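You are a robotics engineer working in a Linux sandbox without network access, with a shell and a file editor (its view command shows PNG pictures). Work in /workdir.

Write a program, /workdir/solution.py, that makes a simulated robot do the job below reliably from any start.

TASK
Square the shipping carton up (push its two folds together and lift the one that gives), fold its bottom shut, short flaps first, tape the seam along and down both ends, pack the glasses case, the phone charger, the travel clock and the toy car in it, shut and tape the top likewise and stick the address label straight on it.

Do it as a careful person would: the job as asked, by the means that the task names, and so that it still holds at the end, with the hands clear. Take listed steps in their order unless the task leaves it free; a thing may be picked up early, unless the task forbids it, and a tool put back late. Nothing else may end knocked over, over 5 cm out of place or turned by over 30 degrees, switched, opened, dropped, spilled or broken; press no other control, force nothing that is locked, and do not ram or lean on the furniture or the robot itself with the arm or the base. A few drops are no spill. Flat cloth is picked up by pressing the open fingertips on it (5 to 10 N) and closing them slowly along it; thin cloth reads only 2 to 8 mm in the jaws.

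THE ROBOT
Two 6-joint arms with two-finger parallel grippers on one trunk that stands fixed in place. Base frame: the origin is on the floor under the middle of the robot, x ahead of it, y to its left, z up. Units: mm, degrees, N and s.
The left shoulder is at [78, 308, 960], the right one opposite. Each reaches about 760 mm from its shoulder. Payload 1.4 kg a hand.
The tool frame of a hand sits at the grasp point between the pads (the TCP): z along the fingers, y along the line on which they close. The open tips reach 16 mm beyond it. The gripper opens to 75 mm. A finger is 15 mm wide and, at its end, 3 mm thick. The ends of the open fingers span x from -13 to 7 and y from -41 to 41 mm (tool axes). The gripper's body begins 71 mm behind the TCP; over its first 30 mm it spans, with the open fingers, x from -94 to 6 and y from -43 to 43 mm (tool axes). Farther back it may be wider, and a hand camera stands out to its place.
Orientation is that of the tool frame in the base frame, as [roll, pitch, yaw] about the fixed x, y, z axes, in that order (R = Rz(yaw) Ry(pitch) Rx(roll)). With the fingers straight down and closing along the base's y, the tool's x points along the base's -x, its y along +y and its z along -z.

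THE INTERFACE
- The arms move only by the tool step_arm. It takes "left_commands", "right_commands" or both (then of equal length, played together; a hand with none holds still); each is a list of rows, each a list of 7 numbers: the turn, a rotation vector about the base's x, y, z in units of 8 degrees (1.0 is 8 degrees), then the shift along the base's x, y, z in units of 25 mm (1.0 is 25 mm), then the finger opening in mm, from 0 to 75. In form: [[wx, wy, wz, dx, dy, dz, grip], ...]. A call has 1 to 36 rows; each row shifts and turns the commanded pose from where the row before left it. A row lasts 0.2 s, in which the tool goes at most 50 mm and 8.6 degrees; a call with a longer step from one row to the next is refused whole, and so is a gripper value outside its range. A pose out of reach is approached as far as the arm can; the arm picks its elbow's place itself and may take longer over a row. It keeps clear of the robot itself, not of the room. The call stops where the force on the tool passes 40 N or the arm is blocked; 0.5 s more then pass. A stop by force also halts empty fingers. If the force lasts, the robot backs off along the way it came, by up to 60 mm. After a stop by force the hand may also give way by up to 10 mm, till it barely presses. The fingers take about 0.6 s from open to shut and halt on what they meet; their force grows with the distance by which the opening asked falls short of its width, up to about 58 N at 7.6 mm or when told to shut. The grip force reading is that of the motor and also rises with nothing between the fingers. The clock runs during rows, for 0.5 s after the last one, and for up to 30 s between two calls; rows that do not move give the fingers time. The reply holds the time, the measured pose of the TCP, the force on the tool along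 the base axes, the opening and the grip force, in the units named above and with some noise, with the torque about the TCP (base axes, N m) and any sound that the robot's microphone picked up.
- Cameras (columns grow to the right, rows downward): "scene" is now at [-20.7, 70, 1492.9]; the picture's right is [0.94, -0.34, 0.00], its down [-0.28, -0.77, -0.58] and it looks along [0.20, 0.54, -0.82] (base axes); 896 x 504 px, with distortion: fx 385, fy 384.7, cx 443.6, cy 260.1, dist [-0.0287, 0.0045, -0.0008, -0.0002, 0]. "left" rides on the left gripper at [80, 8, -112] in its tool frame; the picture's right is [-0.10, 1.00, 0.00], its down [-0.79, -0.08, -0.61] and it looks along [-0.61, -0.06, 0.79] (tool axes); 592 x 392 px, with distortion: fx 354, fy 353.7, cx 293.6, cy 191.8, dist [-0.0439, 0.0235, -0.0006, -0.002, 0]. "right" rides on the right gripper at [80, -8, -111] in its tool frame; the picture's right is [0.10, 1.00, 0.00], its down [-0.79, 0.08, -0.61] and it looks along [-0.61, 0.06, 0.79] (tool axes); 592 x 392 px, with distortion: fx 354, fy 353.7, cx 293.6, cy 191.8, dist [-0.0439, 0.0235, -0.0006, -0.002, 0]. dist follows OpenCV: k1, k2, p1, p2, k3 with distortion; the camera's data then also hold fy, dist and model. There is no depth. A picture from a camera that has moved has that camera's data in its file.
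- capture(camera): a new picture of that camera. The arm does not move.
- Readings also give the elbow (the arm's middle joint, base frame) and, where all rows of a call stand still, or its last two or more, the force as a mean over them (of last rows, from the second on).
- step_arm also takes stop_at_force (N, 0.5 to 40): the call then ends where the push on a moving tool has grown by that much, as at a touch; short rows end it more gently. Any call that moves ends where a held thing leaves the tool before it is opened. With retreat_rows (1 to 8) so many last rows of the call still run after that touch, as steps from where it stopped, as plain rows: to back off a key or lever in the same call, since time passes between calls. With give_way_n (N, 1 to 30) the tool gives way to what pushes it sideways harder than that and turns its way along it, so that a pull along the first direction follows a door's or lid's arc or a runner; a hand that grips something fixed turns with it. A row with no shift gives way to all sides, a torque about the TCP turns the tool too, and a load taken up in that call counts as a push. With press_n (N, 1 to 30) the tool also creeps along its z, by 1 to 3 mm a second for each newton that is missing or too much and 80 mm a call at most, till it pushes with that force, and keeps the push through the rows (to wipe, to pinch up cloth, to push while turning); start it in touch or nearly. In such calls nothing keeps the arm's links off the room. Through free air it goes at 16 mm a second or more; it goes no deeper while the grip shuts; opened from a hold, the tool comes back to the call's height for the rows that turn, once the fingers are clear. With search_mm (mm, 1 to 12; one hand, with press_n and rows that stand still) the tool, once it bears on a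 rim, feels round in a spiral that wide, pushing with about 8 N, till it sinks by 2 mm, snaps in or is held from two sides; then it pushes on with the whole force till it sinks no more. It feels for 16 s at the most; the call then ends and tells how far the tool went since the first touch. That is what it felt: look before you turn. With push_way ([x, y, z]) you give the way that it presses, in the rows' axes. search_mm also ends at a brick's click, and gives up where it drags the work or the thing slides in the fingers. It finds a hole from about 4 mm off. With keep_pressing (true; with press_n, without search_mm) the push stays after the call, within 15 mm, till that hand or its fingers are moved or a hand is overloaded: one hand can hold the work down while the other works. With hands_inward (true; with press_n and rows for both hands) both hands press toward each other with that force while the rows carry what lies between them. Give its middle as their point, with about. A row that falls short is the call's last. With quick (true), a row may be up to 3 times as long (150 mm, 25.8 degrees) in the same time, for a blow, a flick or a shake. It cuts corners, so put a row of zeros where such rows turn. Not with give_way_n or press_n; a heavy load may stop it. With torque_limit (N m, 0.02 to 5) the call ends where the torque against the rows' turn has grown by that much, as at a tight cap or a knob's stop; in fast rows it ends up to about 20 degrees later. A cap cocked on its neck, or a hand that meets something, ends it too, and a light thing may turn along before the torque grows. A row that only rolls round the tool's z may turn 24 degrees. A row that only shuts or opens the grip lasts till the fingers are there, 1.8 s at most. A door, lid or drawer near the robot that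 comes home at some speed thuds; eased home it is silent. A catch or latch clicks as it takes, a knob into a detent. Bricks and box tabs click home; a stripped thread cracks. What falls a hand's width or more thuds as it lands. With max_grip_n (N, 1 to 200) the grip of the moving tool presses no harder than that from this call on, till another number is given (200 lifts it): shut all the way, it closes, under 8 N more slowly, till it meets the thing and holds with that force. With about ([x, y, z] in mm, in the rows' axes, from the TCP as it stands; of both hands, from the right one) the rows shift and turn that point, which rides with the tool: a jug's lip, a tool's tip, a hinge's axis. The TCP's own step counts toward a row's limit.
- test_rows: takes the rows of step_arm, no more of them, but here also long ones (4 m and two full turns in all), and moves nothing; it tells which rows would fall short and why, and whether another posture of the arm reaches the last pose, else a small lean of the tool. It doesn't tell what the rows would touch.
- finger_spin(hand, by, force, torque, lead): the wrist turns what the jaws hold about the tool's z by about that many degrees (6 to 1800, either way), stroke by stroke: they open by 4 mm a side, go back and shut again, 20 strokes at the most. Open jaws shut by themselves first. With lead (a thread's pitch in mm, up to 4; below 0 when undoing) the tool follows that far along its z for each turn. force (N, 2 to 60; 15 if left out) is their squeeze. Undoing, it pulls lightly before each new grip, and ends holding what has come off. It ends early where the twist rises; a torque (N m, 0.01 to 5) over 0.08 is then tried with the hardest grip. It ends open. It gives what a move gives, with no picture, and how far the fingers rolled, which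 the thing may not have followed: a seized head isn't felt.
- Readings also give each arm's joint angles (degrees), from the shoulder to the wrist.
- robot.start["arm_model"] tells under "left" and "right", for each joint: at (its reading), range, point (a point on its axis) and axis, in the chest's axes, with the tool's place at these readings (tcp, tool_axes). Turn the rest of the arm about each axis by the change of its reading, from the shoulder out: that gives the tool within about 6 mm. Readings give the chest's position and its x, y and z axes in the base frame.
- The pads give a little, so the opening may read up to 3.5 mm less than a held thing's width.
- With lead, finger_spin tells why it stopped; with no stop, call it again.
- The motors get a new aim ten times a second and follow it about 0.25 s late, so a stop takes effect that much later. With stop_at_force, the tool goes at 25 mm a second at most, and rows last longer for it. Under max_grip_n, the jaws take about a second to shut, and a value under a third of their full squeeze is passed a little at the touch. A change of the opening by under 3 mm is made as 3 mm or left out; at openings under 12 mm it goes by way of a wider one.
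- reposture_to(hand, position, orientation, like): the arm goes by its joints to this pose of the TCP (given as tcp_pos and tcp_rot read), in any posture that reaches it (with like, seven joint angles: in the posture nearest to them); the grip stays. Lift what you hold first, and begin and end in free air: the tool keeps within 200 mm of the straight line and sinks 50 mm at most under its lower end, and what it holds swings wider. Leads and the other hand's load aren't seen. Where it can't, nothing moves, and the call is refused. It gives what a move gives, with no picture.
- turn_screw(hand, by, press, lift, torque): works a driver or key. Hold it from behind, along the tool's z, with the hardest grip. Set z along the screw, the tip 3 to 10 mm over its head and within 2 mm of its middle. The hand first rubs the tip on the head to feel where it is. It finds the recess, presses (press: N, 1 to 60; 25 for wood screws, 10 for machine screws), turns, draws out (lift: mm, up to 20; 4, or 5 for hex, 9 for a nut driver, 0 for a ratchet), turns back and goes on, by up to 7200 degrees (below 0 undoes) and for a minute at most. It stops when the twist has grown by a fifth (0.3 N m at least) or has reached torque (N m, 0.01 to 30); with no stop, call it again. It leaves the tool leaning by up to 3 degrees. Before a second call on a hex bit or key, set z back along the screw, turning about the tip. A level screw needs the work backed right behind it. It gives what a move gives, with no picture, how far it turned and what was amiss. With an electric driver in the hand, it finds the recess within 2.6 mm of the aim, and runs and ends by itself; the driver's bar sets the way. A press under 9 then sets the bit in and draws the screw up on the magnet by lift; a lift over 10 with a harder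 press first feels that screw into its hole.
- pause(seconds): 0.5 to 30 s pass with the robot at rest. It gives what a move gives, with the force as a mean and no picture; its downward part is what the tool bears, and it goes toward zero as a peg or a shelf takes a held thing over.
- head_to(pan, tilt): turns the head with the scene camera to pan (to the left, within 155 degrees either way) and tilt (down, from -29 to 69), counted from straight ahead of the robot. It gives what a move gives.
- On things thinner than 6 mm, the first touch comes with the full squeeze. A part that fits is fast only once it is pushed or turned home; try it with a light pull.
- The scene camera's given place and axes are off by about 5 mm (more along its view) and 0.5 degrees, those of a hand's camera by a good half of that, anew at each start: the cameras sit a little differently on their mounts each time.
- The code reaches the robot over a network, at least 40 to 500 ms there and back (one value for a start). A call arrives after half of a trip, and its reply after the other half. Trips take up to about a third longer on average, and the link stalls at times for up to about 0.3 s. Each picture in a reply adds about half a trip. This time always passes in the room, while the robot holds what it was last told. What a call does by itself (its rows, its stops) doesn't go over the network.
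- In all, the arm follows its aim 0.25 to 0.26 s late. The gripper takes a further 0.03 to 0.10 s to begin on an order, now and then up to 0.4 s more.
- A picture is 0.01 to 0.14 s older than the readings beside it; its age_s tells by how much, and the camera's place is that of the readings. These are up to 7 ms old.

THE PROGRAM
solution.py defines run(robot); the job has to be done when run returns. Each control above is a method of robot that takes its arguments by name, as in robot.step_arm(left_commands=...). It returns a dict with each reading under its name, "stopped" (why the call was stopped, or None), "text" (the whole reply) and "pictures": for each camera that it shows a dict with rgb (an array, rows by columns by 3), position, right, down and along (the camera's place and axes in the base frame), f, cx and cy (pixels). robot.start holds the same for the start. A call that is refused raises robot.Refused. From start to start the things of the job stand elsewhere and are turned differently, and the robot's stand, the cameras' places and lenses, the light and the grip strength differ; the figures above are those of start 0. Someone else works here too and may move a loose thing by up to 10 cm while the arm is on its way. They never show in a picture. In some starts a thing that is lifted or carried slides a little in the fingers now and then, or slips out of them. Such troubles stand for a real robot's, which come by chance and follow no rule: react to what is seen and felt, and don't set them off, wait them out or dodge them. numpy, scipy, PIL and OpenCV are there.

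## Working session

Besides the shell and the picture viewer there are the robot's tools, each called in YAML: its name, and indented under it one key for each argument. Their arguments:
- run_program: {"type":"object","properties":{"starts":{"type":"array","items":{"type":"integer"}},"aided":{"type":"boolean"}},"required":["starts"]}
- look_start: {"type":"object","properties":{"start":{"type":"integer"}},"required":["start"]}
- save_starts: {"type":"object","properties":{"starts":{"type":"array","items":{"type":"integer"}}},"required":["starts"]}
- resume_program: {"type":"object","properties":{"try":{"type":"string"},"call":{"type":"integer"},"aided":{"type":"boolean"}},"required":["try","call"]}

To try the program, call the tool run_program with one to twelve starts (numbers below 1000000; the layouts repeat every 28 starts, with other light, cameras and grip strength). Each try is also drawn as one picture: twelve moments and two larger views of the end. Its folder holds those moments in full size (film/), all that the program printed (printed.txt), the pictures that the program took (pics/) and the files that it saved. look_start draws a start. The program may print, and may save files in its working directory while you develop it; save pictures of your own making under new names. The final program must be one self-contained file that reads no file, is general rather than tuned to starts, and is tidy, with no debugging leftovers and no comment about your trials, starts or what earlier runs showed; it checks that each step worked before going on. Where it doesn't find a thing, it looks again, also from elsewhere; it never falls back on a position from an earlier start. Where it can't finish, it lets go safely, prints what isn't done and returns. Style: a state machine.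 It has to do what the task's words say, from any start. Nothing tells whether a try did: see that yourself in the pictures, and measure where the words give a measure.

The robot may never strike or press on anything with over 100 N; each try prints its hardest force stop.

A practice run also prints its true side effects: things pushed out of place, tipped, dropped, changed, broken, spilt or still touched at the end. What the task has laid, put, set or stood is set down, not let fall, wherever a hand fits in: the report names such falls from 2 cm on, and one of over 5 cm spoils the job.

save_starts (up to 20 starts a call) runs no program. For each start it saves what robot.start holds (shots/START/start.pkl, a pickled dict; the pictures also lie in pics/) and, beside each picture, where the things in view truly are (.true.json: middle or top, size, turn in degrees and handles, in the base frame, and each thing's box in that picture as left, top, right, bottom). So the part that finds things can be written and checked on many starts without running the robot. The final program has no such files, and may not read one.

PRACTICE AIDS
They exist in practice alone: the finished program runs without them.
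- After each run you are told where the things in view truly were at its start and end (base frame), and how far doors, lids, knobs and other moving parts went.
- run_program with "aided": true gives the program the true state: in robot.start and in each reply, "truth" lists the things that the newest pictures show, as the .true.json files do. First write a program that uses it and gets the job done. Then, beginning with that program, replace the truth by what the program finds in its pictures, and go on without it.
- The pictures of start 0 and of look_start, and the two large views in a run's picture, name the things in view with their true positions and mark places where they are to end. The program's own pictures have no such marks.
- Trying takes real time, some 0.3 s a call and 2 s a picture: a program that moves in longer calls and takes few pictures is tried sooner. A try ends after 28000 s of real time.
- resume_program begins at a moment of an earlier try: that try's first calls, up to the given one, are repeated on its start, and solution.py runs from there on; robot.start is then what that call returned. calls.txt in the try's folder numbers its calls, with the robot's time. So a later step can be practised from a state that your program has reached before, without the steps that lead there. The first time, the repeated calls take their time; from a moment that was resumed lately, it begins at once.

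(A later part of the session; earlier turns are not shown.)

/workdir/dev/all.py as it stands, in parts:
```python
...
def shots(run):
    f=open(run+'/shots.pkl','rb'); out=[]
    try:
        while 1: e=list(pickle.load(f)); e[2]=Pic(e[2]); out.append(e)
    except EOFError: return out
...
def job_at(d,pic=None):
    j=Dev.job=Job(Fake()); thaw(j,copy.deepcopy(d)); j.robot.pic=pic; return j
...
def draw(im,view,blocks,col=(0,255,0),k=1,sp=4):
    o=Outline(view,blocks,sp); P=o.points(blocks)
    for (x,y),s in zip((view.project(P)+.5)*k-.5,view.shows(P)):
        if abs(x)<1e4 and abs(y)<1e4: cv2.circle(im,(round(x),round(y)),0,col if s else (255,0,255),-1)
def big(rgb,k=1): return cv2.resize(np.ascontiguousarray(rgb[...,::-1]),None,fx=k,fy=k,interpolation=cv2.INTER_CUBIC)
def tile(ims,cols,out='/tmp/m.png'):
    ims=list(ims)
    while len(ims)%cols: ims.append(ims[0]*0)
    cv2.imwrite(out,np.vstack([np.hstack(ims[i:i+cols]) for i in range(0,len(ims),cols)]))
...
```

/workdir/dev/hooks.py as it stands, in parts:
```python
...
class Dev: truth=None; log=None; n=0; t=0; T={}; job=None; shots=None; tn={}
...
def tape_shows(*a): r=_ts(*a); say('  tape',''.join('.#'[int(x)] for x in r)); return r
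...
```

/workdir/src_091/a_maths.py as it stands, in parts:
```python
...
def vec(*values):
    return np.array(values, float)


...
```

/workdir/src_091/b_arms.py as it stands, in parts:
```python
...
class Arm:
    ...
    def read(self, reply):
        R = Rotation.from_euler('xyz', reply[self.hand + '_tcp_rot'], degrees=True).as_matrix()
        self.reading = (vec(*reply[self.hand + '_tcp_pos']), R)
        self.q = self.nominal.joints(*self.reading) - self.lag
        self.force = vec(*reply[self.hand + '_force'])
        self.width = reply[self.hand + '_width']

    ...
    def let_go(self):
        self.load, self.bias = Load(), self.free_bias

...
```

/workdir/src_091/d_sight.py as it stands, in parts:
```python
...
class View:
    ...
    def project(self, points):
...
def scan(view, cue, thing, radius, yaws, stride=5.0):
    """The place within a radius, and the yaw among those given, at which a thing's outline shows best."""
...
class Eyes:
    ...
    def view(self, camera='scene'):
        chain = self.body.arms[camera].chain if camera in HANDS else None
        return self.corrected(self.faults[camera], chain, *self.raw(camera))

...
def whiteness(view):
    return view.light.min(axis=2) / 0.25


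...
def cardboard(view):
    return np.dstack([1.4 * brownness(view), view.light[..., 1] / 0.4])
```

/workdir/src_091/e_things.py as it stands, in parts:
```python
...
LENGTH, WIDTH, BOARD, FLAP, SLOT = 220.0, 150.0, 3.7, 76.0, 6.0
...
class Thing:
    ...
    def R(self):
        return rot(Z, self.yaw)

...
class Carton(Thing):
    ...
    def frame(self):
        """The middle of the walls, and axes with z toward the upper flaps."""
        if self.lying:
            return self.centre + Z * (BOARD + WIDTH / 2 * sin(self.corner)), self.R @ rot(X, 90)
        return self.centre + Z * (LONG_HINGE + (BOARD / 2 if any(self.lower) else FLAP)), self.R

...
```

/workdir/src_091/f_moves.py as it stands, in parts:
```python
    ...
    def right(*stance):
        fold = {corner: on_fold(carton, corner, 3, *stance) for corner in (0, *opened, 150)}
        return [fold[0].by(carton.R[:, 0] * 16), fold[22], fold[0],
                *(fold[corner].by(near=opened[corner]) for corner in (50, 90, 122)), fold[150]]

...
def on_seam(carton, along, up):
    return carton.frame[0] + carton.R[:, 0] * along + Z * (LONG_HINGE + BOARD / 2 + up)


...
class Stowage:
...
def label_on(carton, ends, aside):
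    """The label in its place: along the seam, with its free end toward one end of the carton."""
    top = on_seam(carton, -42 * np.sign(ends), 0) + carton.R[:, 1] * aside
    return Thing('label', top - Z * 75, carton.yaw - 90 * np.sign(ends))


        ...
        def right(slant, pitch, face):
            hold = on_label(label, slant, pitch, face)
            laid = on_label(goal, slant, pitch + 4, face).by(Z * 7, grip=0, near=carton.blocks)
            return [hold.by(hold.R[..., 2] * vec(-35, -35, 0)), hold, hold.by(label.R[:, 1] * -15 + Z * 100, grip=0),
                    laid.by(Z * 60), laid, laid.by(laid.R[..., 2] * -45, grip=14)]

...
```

```bash
cd /workdir && cat src/d_sight.py
```

```text
# ---------------------------------------------------------------- sight

class View:
    """A picture, its camera's place, and the parts of the robot that hide some of it."""

    def __init__(self, picture, screens):
        self.light = np.log(cv2.GaussianBlur(np.asarray(picture['rgb'], np.float32), (0, 0), 0.7) + 8)
        self.p = vec(*picture['position'])
        self.R = axes(vec(*picture['along']), vec(*picture['right']))
        self.K = np.array([[picture['f'], 0, picture['cx']], [0, picture.get('fy', picture['f']), picture['cy']],
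                           [0, 0, 1]], float)
        self.distortion = vec(*picture.get('dist', [0] * 5))
        self.screens = screens[(screens[:, :3] - self.p) @ self.R[:, 2] > 40 + screens[:, 3]]

    def moved(self, shift, turn):
        """The same view from a camera shifted and turned; what hides things near the camera goes along."""
        view = copy.copy(self)
        view.p, view.R = self.p + shift, turn @ self.R
        view.screens = carried(self.screens - (*self.p, 0), view.p, turn)
        return view

    def project(self, points):
        local = (points - self.p) @ self.R
        depth = np.maximum(local[..., 2], 1)
        x, y = local[..., 0] / depth, local[..., 1] / depth
        square = np.minimum(x * x + y * y, 3)
        k1, k2, p1, p2, k3 = self.distortion
        scale = 1 + square * (k1 + square * (k2 + square * k3)) + 2 * np.clip(p1 * y + p2 * x, -0.1, 0.1)
        return np.stack([self.K[0, 0] * (x * scale + p2 * square) + self.K[0, 2],
                         self.K[1, 1] * (y * scale + p1 * square) + self.K[1, 2]], axis=-1)

    def shows(self, points, margin=0.03):
        """Which points are in the picture and not behind the robot."""
        pixels, distance = self.project(points), norm(points - self.p)
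        centres = self.screens[:, :3] - self.p
        along = np.clip(unit(points - self.p) @ centres.T, 0, distance[..., None])
        aside = dot(centres, centres) - 2 * along * (unit(points - self.p) @ centres.T) + along ** 2
        hidden = (aside < (self.screens[:, 3] + margin * norm(centres)) ** 2).any(axis=-1)
        return ~hidden & (pixels > 3).all(axis=-1) & (pixels < vec(*self.light.shape[1::-1]) - 4).all(axis=-1)

    def hidden(self):
        """A mask of the pixels that the robot may hide."""
        mask = np.zeros(self.light.shape[:2], np.uint8)
        for *centre, radius in self.screens:
            ring = axes(centre - self.p, Y)[:, :2] @ [cos(np.arange(0, 360, 30)), sin(np.arange(0, 360, 30))]
            cv2.fillPoly(mask, [self.project(centre + ring.T * (radius + 0.025 * norm(centre - self.p))).astype(np.int32)], 1)
        return mask > 0


def sample(image, pixels):
    """An image's values at these pixels, with its channels last."""
    flat = pixels.reshape(-1, pixels.shape[-2], 2).astype(np.float32)
    parts = [cv2.remap(image, flat[k:k + 30000], None, cv2.INTER_LINEAR, borderMode=cv2.BORDER_REPLICATE)
             for k in range(0, len(flat), 30000)]
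    return np.concatenate(parts).reshape(pixels.shape[:-1] + (-1,))


def contrast(inside, outside):
    """With one channel, how much higher the inside is; with more, how much it differs."""
    step = inside - outside
    return step[..., 0] if step.shape[-1] == 1 else norm(step)


class Outline:
    """Points on those edges of some blocks that a view shows against something farther off."""

    def __init__(self, view, blocks, spacing, covers=Blocks()):
        index, local, along = blocks.edge_points(spacing)
        points = blocks.world(index, local)
        rays, distance = unit(points - view.p), norm(points - view.p)
        aside = unit(cross(rays, blocks.world(index, local + along) - points))
        one, other = (blocks.depths(view.p, unit(rays + sign * aside / distance[:, None])) - distance
                      for sign in (0.3, -0.3))
        keep = (np.minimum(one, other) > -4) & (np.minimum(one, other) < 12) & (np.maximum(one, other) > 25)
        keep &= covers.depths(view.p, rays) > distance - 2
        self.index, self.local, self.along = index[keep], local[keep], along[keep]
        self.outward = (aside * np.sign(one - other)[:, None])[keep]

    def points(self, blocks):
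        return blocks.world(self.index, self.local)

    def normals(self, view, blocks):
        """The way out of the outline at each point, in the picture."""
        pixels = view.project(self.points(blocks))
        normals = unit(view.project(blocks.world(self.index, self.local + self.along)) - pixels)[:, ::-1] * (1, -1)
        return normals * np.sign(dot(view.project(self.points(blocks) + self.outward) - pixels, normals))[:, None]


def find_edges(cue, pixels, normals, reach):
    """How far along each normal the clearest edge of the cue lies, and how clear it is."""
    steps = np.arange(-reach - 1.5, reach + 1.6, 0.5)
    profile = sample(cue, pixels[:, None] + normals[:, None] * steps[:, None])
    strength = contrast(profile[:, :-4], profile[:, 4:])
    steps = steps[2:-2]
    best = np.clip((strength * (1 - 0.5 * (steps / (reach + 1)) ** 2)).argmax(axis=1), 1, len(steps) - 2)
    before, peak, after = (strength[np.arange(len(best)), best + k] for k in (-1, 0, 1))
    between = np.clip(0.5 * (before - after) / np.minimum(before - 2 * peak + after, -1e-6), -1, 1)
    return steps[best] + 0.5 * between, peak


def fit_edges(model, cues, spread, reaches, spacing=6.0, covers=Blocks()):
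    """The changes to a model that lay its outlines on the cues' edges, and each view's share of points that fit.

    model(changes) gives a view and some blocks for each cue; spread is how large each change may well be.
    """
    changes = np.zeros(len(spread))
    for reach in reaches:
        scene = model(changes)
        outlines = [Outline(view, blocks, spacing, covers) for view, blocks in scene]
        found = []
        for (view, blocks), outline, cue in zip(scene, outlines, cues):
            points, normals = outline.points(blocks), outline.normals(view, blocks)
            found.append((normals, view.shows(points), *find_edges(cue, view.project(points), normals, reach)))
        normals, shown, offsets, strength = map(np.concatenate, zip(*found))
        places = [dot(normals, np.concatenate([view.project(outline.points(blocks))
                                               for (view, blocks), outline in zip(model(changes + nudge), outlines)]))
                  for nudge in np.vstack([0 * spread, np.diag(0.01 * spread)])]
        slopes = (places[1:] - places[0]).T / (0.01 * spread)
        step, noise = np.zeros(len(spread)), max(0.6, reach / 4)
        for _ in range(6):
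            weights = shown * np.clip(2 * strength - 0.6, 0, 1) / (noise ** 2 + (offsets - slopes @ step) ** 2)
            step = np.linalg.solve((slopes.T * weights) @ slopes + np.diag(spread ** -2.0),
                                   (slopes.T * weights) @ offsets - changes / spread ** 2)
        changes = changes + step
    return changes, [(shown & (abs(offsets) < 1.5) & (strength > 0.4)).sum() / max(shown.sum(), 0.25 * len(shown))
                     for _, shown, offsets, strength in found]


def scan(view, cue, thing, radius, yaws, stride=5.0):
    """The place within a radius, and the yaw among those given, at which a thing's outline shows best."""
    ticks = np.arange(-(radius // stride), radius // stride + 1) * stride
    shifts = np.stack(np.meshgrid(ticks, ticks, [0]), axis=-1).reshape(-1, 1, 3)
    open_view = 1 - view.hidden().astype(np.float32)
    best = (-np.inf, thing)
    for yaw in yaws:
        turned = thing.moved(NONE, yaw - thing.yaw)
        blocks = turned.blocks
        outline = Outline(view, blocks, max(7.0, blocks.half.max() / 8))
        points = outline.points(blocks)
        aside = outline.normals(view, blocks) * (1.2 + 0.6 * stride * view.K[0, 0] / norm(thing.centre - view.p))
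        pixels = view.project(points + shifts)
        clear = np.clip(contrast(sample(cue, pixels - aside), sample(cue, pixels + aside)), -0.5, 1.3)
        seen = sample(open_view, pixels)[..., 0]
        scores = dot(np.tanh(clear), seen) / np.maximum(seen.sum(axis=1), 0.75 * len(points))
        if scores.max() > best[0]:
            best = (scores.max(), turned.moved(shifts[scores.argmax(), 0]))
    return best


def evidence(view, cue, blocks):
    """The length of outline that shows where these blocks have it, less the length that does not.

    Edges that lie on each other in the picture count once.
    """
    outline = Outline(view, blocks, 8.0)
    points = outline.points(blocks)
    pixels = view.project(points)
    strength = find_edges(cue, pixels, outline.normals(view, blocks), 1.5)[1]
    crowding = np.exp(-(norm(pixels - pixels[:, None]) / 6) ** 2).sum(axis=1)
    return 16 * dot((np.tanh(strength) - 0.55) / crowding, view.shows(points))


def blobs(view, cue, height, size, count=4):
    """The places at some height over the table where the cue stands out most over a patch of this size."""
    grid = np.stack(np.meshgrid(np.arange(-100, 1000, 5.0), np.arange(-900, 900, 5.0), [height]), axis=-1)[:, :, 0]
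    pixels = view.project(grid)
    inside = (pixels > 0).all(axis=-1) & (pixels < view.light.shape[1::-1]).all(axis=-1)
    plan = sample(cue, pixels)[..., 0]
    plan = (cv2.GaussianBlur(plan, (0, 0), size / 20) - cv2.GaussianBlur(plan, (0, 0), size / 9)) * inside
    peaks = plan * (plan == cv2.dilate(plan, np.ones((9, 9))))
    return grid.reshape(-1, 3)[np.argsort(-peaks, axis=None)[:count]]


class Eyes:
    """The three cameras, with the faults of their mounts."""

    def __init__(self, robot, body):
        self.robot, self.body = robot, body
        self.faults = {camera: np.zeros(6) for camera in ('scene', *HANDS)}
        self.calibrated = False

    def raw(self, camera):
        """A view placed as the robot reads it, with the posture of the arm that carries the camera."""
        picture = self.robot.capture(camera=camera)['pictures'][camera]
        arms = self.body.arms
        screens = [arm.nominal.balls(arm.q, arm.width) if hand == camera else arm.balls(arm.q)
                   for hand, arm in arms.items()]
        view = View(picture, np.vstack(screens))
        return (view, arms[camera].reading, arms[camera].q) if camera in arms else (view,)

    @staticmethod
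    def corrected(faults, chain, view, reading=None, q=None):
        """A raw view, placed where its camera truly was."""
        shift, turn = NONE, np.eye(3)
        if reading:
            p, R = chain.pose(q)
            turn = R @ reading[1].T
            shift = p + turn @ (view.p - reading[0]) - view.p
        view = view.moved(shift, turn)
        view.p, view.R = view.p + view.R @ faults[:3], view.R @ from_rotvec(faults[3:])
        return view

    def view(self, camera='scene'):
        chain = self.body.arms[camera].chain if camera in HANDS else None
        return self.corrected(self.faults[camera], chain, *self.raw(camera))

    def calibrate(self, shots, thing):
        """Find the faults of arms and cameras from raw views of one thing; tell where it is."""
        arm_spread = [1, 0.4, 0.4, 1.3, 1.8, 2.2, 4, 3, 3, 0.6, 0.5, 2.5, 2.5, 3, 0.25, 0.25, 0.2]
        spread = vec(*arm_spread, *arm_spread, 5, 5, 8, 0.5, 0.5, 0.5, 15, 15, 3)

        def unpack(changes):
            chains = {hand: Chain(hand, changes[k:k + 11]) for hand, k in zip(HANDS, (0, 17))}
            faults = {'left': changes[11:17], 'right': changes[28:34], 'scene': changes[34:40]}
            return chains, faults, thing.moved(vec(*changes[40:42], 0), changes[42])

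        def model(changes):
            chains, faults, placed = unpack(changes)
            blocks = placed.blocks
            return [(self.corrected(faults[camera], chains.get(camera), *shot), blocks) for camera, shot in shots]

        cues = [brownness(shot[0]) for _, shot in shots]
        changes, shares = fit_edges(model, cues, spread, (50, 35, 20, 10, 5, 3, 3), spacing=8)
        if np.median(shares) < 0.5:
            raise Setback('the views of the carton do not agree')
        chains, self.faults, placed = unpack(changes)
        for hand, arm in self.body.arms.items():
            q = arm.joints(arm.aim)
            arm.chain = chains[hand]
            arm.aim = arm.posture(q)
        self.calibrated = True
        return placed


# Cues: images in which a thing stands out from its surroundings by about 1.

def brownness(view):
    return (view.light[..., 0] - view.light[..., 2]) / 0.3


def red_tint(view):
    tint = view.light[..., 0] - view.light[..., 1]
    return tint - np.median(tint)


def redness(view):
    return np.clip(red_tint(view) - 0.25, 0, 0.5) / 0.35


def leather(view):
    tint = cv2.GaussianBlur(red_tint(view), (0, 0), 1)
    near_red = cv2.dilate((tint > 0.6).astype(np.float32), np.ones((7, 7)))
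    return np.clip(tint, 0, 0.3) / 0.2 * (1 - near_red)


def tealness(view):
    return np.clip(-red_tint(view), 0, 0.5) / 0.3


def whiteness(view):
    return view.light.min(axis=2) / 0.25


def darkness(view):
    return -view.light[..., 0] / 0.6


def colour(view):
    return view.light / 0.25


def cardboard(view):
    return np.dstack([1.4 * brownness(view), view.light[..., 1] / 0.4])
```

```bash
cd /workdir && for s in 43 44 45 49; do echo "--- $s"; awk '/== stick_label/{c++} c==1' runs/091_start$s/log.txt | head -16 | cut -c1-150; done; python3 - <<'E'
exec(open('/workdir/dev/all.py').read())
ims=[]
for s in (43,44,45,49):
    S=shots('runs/091_start%d'%s)
    e=[e for e in S if 'find_label' in e[5]][0]
    j=job_at(e[3],e[2]); v=j.eyes.view(); c=j.things['carton']
    sc,l=scan(v, whiteness(v), label_on(c, 0, 0), 80, c.yaw + np.arange(45, 136, 2), 3)
    print(s,e[0],sc)
    k=4; im=big(e[2]['rgb'],k); draw(im,v,l.blocks,k=k); p=v.project(c.frame[0]+Z*60)*k
    ims.append(cv2.getRectSubPix(im,(560,420),tuple(map(float,p))))
tile(ims,2)
E
```

```text
--- 43
== stick_label 709 t 2073.7 cpu 478.3
  plan r 25/20 [ 27   1  74 234]
  found 714 label 0.72 [ 4.  -4.1] 0
  plan r 18/18 [23  9  0] l 25/25 [  9 -47 186]
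718 stic r 0,-2,0 p0 w30  C=557,170,792/-36/90
720 set_ r 2,1,10 p0 w0  C=557,170,792/-36/90 label=714,-111,818/-48/2
721 stic r -1,2,-5 p0 w0  C=557,170,792/-36/90 label=698,-126,886/-48/24
727 stic r 0,1,4 p0 w0  C=557,170,792/-36/90 label=453,117,870/-125/28
729 stic r -1,1,0 p0 w0  C=557,170,792/-36/90 label=458,115,851/-126/5
SETBACK the label is not in the hand ['stick_label']
== recover 730 t 2123.2 cpu 480.2
731 back l 4,1,0 p0 w60  C=557,170,792/-36/90
732 back r 0,-2,-3 p0 w0  C=557,170,792/-36/90
  seen 734 (511 108 -35.3) S c90 [90 90 90 90] -> (511 108 -35.2) S c90 [90 90 90 90] 0.99 err [-2.  1.  1.] 0.8 
--- 44
== stick_label 918 t 2336.0 cpu 483.3
  plan r 25/21 [ 14   9 319 230]
  found 920 label 0.79 [ 1.4 -3.7] 1
  plan r 18/16 [55 12  0] l 25/25 [  7 -45 177]
923 stic r -1,-1,0 p0 w30  C=526,173,792/-37/90
924 set_ r 1,0,7 p0 w0  C=526,173,792/-37/90 label=675,-112,819/-87/0
925 stic r 0,2,-5 p0 w0  C=526,173,792/-37/90 label=657,-113,888/-87/24
929 stic r -1,-1,-5 p0 w0  C=526,173,792/-37/90 label=422,114,867/-122/32
931 stic r 2,-1,1 p0 w0  C=532,180,792/-36/90 label=430,114,852/-127/6
SETBACK the label is not in the hand ['stick_label']
== recover 932 t 2369.8 cpu 485.3
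933 back l -7,-3,4 p0 w60  C=532,180,792/-36/90
934 back r -1,-3,2 p0 w0  C=511,184,792/-37/90
  seen 936 (476 117 -36.0) S c90 [90 90 90 90] -> (462 127 -36.1) S c90 [90 90 90 90] 0.96 err [-4.  5.  1.] 0.9 
--- 45
== stick_label 626 t 1490.8 cpu 336.1
  plan r 25/24 [  4   0 273 229]
  found 628 label 0.86 [-0.4 -3.5] -0
  plan r 21/17 [-50  16   0] l 25/24 [ 15 -48 220]
631 stic r 1,0,2 p0 w30  C=542,44,792/-51/90
634 set_ r 1,0,6 p0 w0  C=542,44,792/-51/90 label=575,-423,821/-84/1
635 stic r 0,-2,5 p0 w0  C=542,44,792/-51/90 label=553,-425,897/-86/28
639 stic r 2,-1,3 p0 w0  C=542,44,792/-51/90 label=489,-61,871/36/25
643 stic r 1,0,6 p0 w0  C=542,44,792/-51/90 label=489,-56,855/37/13
648 stic l -2,1,-1 p8 w0  C=542,44,792/-51/90
649 stic r -1,-1,2 p0 w14  C=542,44,792/-51/90 label=490,-58,847/39/5
650 stic l 1,0,1 p0 w0  C=542,44,792/-51/90 label=490,-58,845/39/0
== smooth_label 650 t 1542.4 cpu 338.0
  seen 652 (479 -2 -50.0) S c90 [90 90 90 90] -> (479 -2 -50.0) S c90 [90 90 90 90] 0.95 err [-4.  3.  1.] 1.0 
  plan r 25/20 [  9  11 104]
665 perf r 3,1,3 p0 w0  C=542,44,792/-51/90
--- 49
== stick_label 600 t 1499.0 cpu 358.0
  plan r 25/20 [ 20  13 315 224]
  found 606 label 0.75 [-2.6 -7.5] 0
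  plan r 20/19 [24 11  0] l 25/25 [ 13 -41 196]
610 stic r 1,-1,-1 p0 w30 rw=88 C=564,119,792/-42/90
615 set_ r 1,1,9 p0 w0 rw=88 C=564,119,792/-42/90 label=704,-145,820/-52/4
616 stic r 0,0,5 p0 w0 rw=88 C=564,119,792/-42/90 label=688,-161,897/-53/26
620 stic r -1,1,1 p0 w0 rw=88 C=564,119,792/-42/90 label=462,74,869/-130/25
621 stic r -1,1,1 p0 w0 rw=88 C=564,119,792/-42/90 label=466,72,852/-130/6
SETBACK the label is not in the hand ['stick_label']
== recover 622 t 1537.4 cpu 360.2
623 back l -2,-1,3 p0 w60 rw=88 C=564,119,792/-42/90
624 back r -1,-2,9 p0 w0 rw=88 C=564,119,792/-42/90
  seen 626 (512 68 -40.4) S c90 [90 90 90 90] -> (512 68 -40.3) S c90 [90 90 90 90] 0.95 err [-2.  7.  1.] 1.7 
43 730 0.33297622
44 932 0.37690523
45 644 0.49181992
49 622 0.38306278
```

View /tmp/m.png

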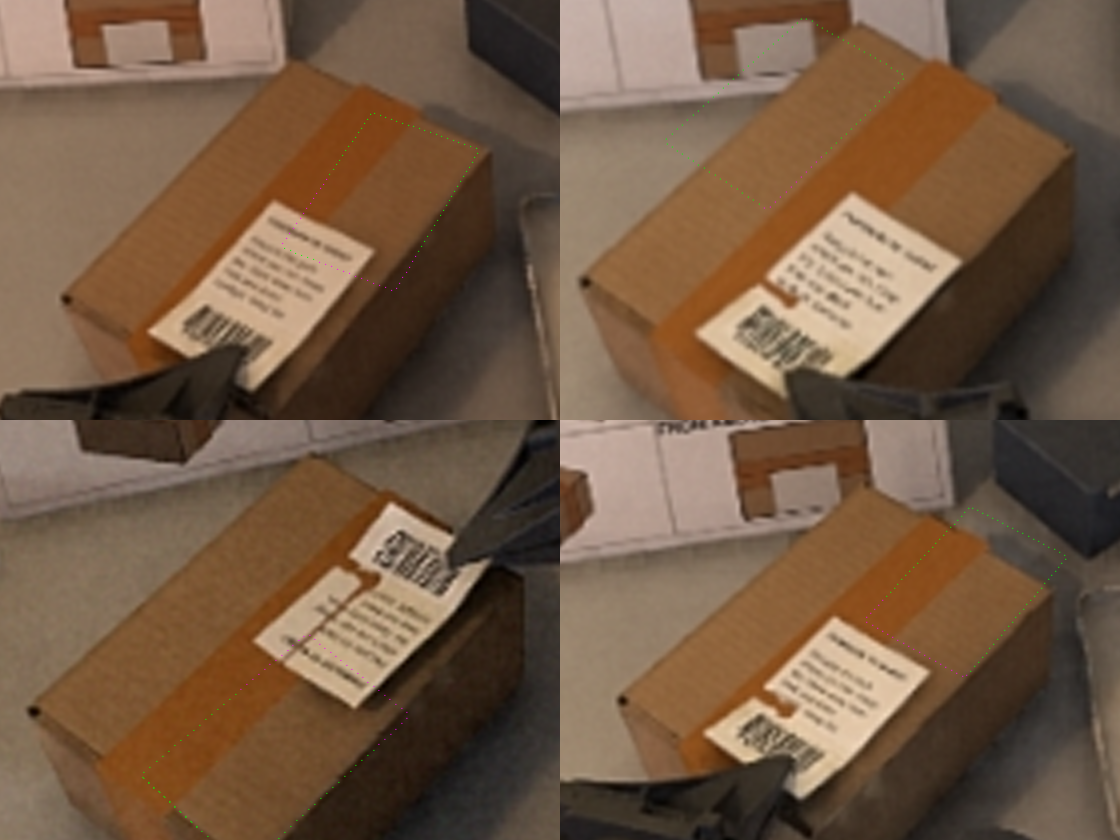

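```bash
cd /workdir && python3 - <<'E'
exec(open('/workdir/dev/all.py').read())
ims=[]
for s in (43,44,45,49):
    S=shots('runs/091_start%d'%s)
    e=[e for e in S if 'find_label' in e[5]][0]
    j=job_at(e[3],e[2]); j.body.right.let_go(); v=j.eyes.view(); c=j.things['carton']
    sc,l=scan(v, whiteness(v), label_on(c, 0, 0), 80, c.yaw + np.arange(45, 136, 2), 3)
    print(s,e[0],sc,(l.centre-c.centre)@c.R,l.yaw-c.yaw)
for r in ('091_start45','090_start30'):
  S=shots('runs/'+r)
  for e in [e for e in S if e[1]=='scene' and e[6] in('smooth_label','stick_label')][-5::4]:
    j=job_at(e[3],e[2]); v=j.eyes.view(); c=j.things['carton']; k=4; im=big(e[2]['rgb'],k); p=v.project(c.frame[0]+Z*60)*k
    ims.append(cv2.getRectSubPix(im,(560,420),tuple(map(float,p))))
tile(ims,2)
E
ls runs/091_start45 runs/091_start45/film; sed -n '/== smooth_label/,$p' runs/091_start45/log.txt | cut -c1-150
```

```text
43 730 0.8589212 [-42.7 -22.8  30.1] 91.0
44 932 0.8617233 [-38.2 -24.   30.1] 89.0
45 644 0.8617234 [ 44.8 -25.9  30.1] 87.0
49 622 0.86172324 [-44.3 -22.   30.1] 93.0
runs/091_start45:
calls.txt
film
film.png
log.txt
pics
printed.txt
s0000_look_round.pkl
s0006_calibrate.pkl
s0051_square_up.pkl
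s0094_tip_over.pkl
s0103_fold_short_flaps.pkl
s0129_fold_long_flaps.pkl
s0167_tape.pkl
s0216_tape.pkl
s0272_recover.pkl
s0276_tape.pkl
s0315_tip_over.pkl
s0336_tip_over.pkl
s0345_pack.pkl
s0367_pack.pkl
s0391_pack.pkl
s0422_pack.pkl
s0440_fold_short_flaps.pkl
s0462_fold_long_flaps.pkl
s0491_tape.pkl
s0527_recover.pkl
s0533_tape.pkl
s0574_tape.pkl
s0626_stick_label.pkl
s0650_smooth_label.pkl
s0668_end.pkl
settle.txt
shots.pkl
solution.py

runs/091_start45/film:
00_0s.png
01_209s.png
02_520s.png
03_764s.png
04_904s.png
05_1050s.png
06_1249s.png
07_1345s.png
08_1403s.png
09_1491s.png
10_1547s.png
11_1604s.png
== smooth_label 650 t 1542.4 cpu 338.0
  seen 652 (479 -2 -50.0) S c90 [90 90 90 90] -> (479 -2 -50.0) S c90 [90 90 90 90] 0.95 err [-4.  3.  1.] 1.0 
  plan r 25/20 [  9  11 104]
665 perf r 3,1,3 p0 w0  C=542,44,792/-51/90
  seen 667 (479 -2 -50.0) S c90 [90 90 90 90] -> (479 -2 -50.1) S c90 [90 90 90 90] 0.95 err [-4.  3.  1.] 0.9 
== stop end 668 1604.0
```

View /tmp/m.png

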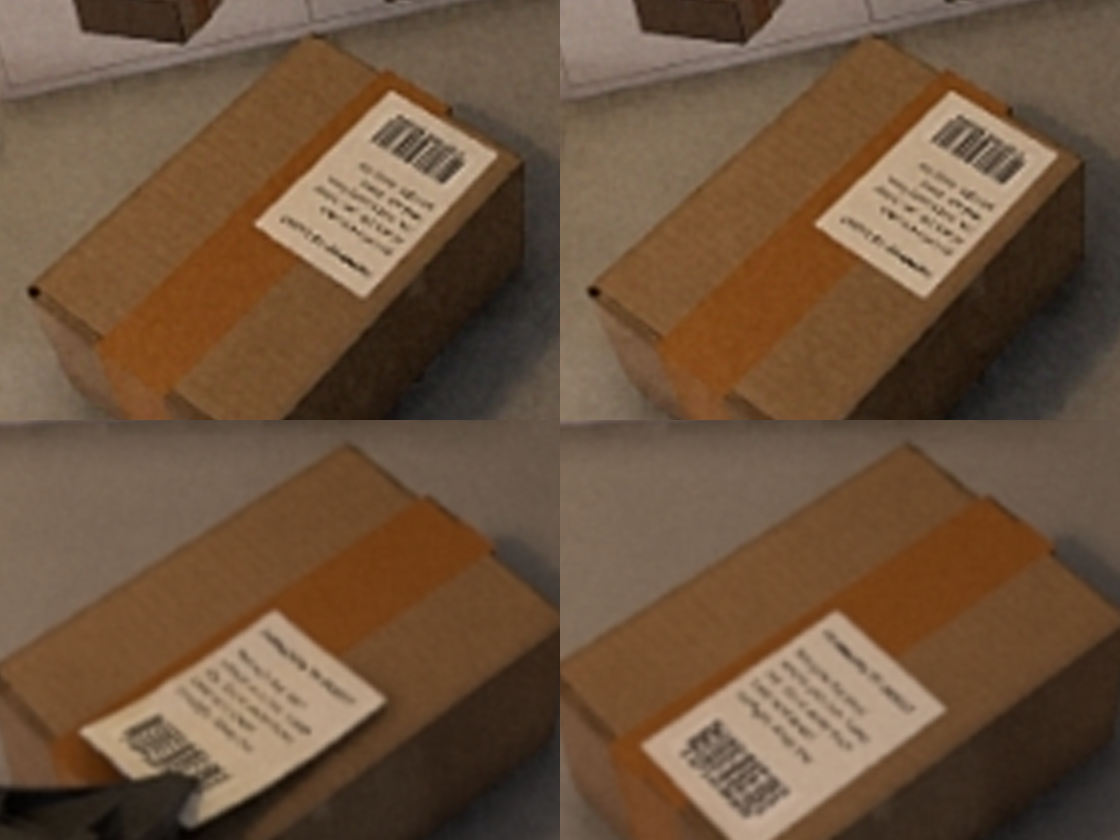

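```bash
cd /workdir && cat > /tmp/t1.py <<'E'
exec(open('/workdir/dev/all.py').read())
for s in range(41,53):
    S=shots('runs/091_start%d'%s); out=[]
    for e in S:
        if 'make_sure_of' in e[5] and e[1]=='scene' and 'take_gun' not in e[5]:
            j=job_at(e[3],e[2]); v=j.eyes.view(); c=j.things['carton']; cue=cardboard(v)
            r=[scan(v,cue,c,radius,c.yaw+vec(y),6)[0] for radius,y in ((6,0),(108,0),(108,180))]
            if max(r)>r[0]+.04: out.append('%d %s %.2f %.2f %.2f'%(e[0],e[6][:6],*r))
    print(s,' | '.join(out),flush=True)
E
time python3 /tmp/t1.py; grep -h -E "SETBACK|  tape " runs/091_start4[1245]/log.txt | cut -c1-100 | tr '\n' ' ' | fold -w 200
```

```text
41 
42 
43 65 square 0.56 0.56 0.61
44 
45 
46 334 tip_ov 0.46 0.46 0.64 | 340 tip_ov 0.46 0.46 0.63 | 346 tip_ov 0.46 0.46 0.64 | 352 tip_ov 0.45 0.45 0.63
47 62 square 0.55 0.56 0.67 | 88 square 0.55 0.56 0.67 | 111 square 0.54 0.56 0.67 | 136 square 0.55 0.56 0.68
48 328 tip_ov 0.48 0.48 0.73 | 335 tip_ov 0.46 0.46 0.71 | 343 tip_ov 0.46 0.46 0.73 | 351 tip_ov 0.46 0.46 0.71
49 295 tip_ov 0.59 0.59 0.69
50 
51 
52 
SETBACK the hands have no room ['fold_short_flaps', 'perform', 'begin', 'g', 'plan'] SETBACK the hands have no room ['fold_short_flaps', 'perform', 'begin', 'g', 'plan'] SETBACK the arm was stopped (s
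topped in row 1 (right hand): the held thing left the tool; the comman   tape ##########   tape ...#. SETBACK the tape has not stuck all the way ['tape'] SETBACK the carton is out of square ['fold_sho
rt_flaps'] SETBACK the tape does not hold the flaps ['tape'] SETBACK the hands have no room ['fold_short_flaps', 'perform', 'begin', 'g', 'plan'] SETBACK the card does not yield ['fold_short_flaps', '
perform', 'insist'] SETBACK the card does not yield ['fold_short_flaps', 'perform', 'insist']   tape ##########   tape ..... SETBACK the tape has not stuck all the way ['tape'] SETBACK the arm was sto
pped (stopped in row 6 (left hand): the held thing left the tool; the command   tape ##########   tape ..... SETBACK the tape has not stuck all the way ['tape']   tape ##########   tape #####   tape #
###################   tape ..... SETBACK the tape has not stuck all the way ['tape']   tape ####################   tape #.... SETBACK the tape has not stuck all the way ['tape']   tape ###############
#####   tape #.... SETBACK the tape has not stuck all the way ['tape']   tape ####################   tape ##### SETBACK the arm was stopped (stopped in row 1 (right hand): the held thing left the tool
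; the comman SETBACK the hands have no room ['tape', 'begin', 'g', 'plan']   tape ##########   tape #####   tape ####################   tape ##### SETBACK the label is not in the hand ['stick_label'] 
SETBACK the label is not to be seen ['stick_label', 'look_closely'] SETBACK the label is not to be seen ['stick_label', 'look_closely'] SETBACK the label is not to be seen ['stick_label', 'look_closel
y']   tape ##########   tape #####   tape ####################   tape ..... SETBACK the tape has not stuck all the way ['tape']   tape ####################   tape ##### SETBACK the arm was stopped (st
opped in row 7 (left hand): the held thing left the tool; the command   tape ##########   tape #####   tape ####################   tape ##### 
real	0m22.804s
user	0m22.065s
sys	0m0.909s
```

```bash
cd /workdir && cat > /tmp/t1.py <<'E'
exec(open('/workdir/dev/all.py').read())
ims=[]; Dev.log=open('/dev/null','w')
for s in (41,44,45):
    S=shots('runs/091_start%d'%s); out=[]
    for e in S:
        if e[5][-2:]==['tape','view'] and e[1]=='scene' or e[5][-1]=='tape' and e[1]=='scene':
            j=job_at(e[3],e[2]); v=j.eyes.view(); c=j.things['carton']
            P=on_seam(c, -LENGTH / 2 - BOARD, np.arange(-35, -14, 5)[:, None])
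            r=tape_shows(v,P,c.R[:,1]); k=4; im=big(e[2]['rgb'],k); p=v.project(P[-1]+c.R[:,0]*10)*k
            im=cv2.getRectSubPix(im,(300,225),tuple(map(float,p))); im=np.clip(im*1.6,0,255).astype(np.uint8); cv2.putText(im,'%d %d %d'%(s,e[0],r.sum()),(3,14),0,.5,(0,255,255)); ims.append(im)
tile(ims,4)
E
time python3 /tmp/t1.py
```

```text
real	0m1.389s
user	0m1.248s
sys	0m0.170s
```

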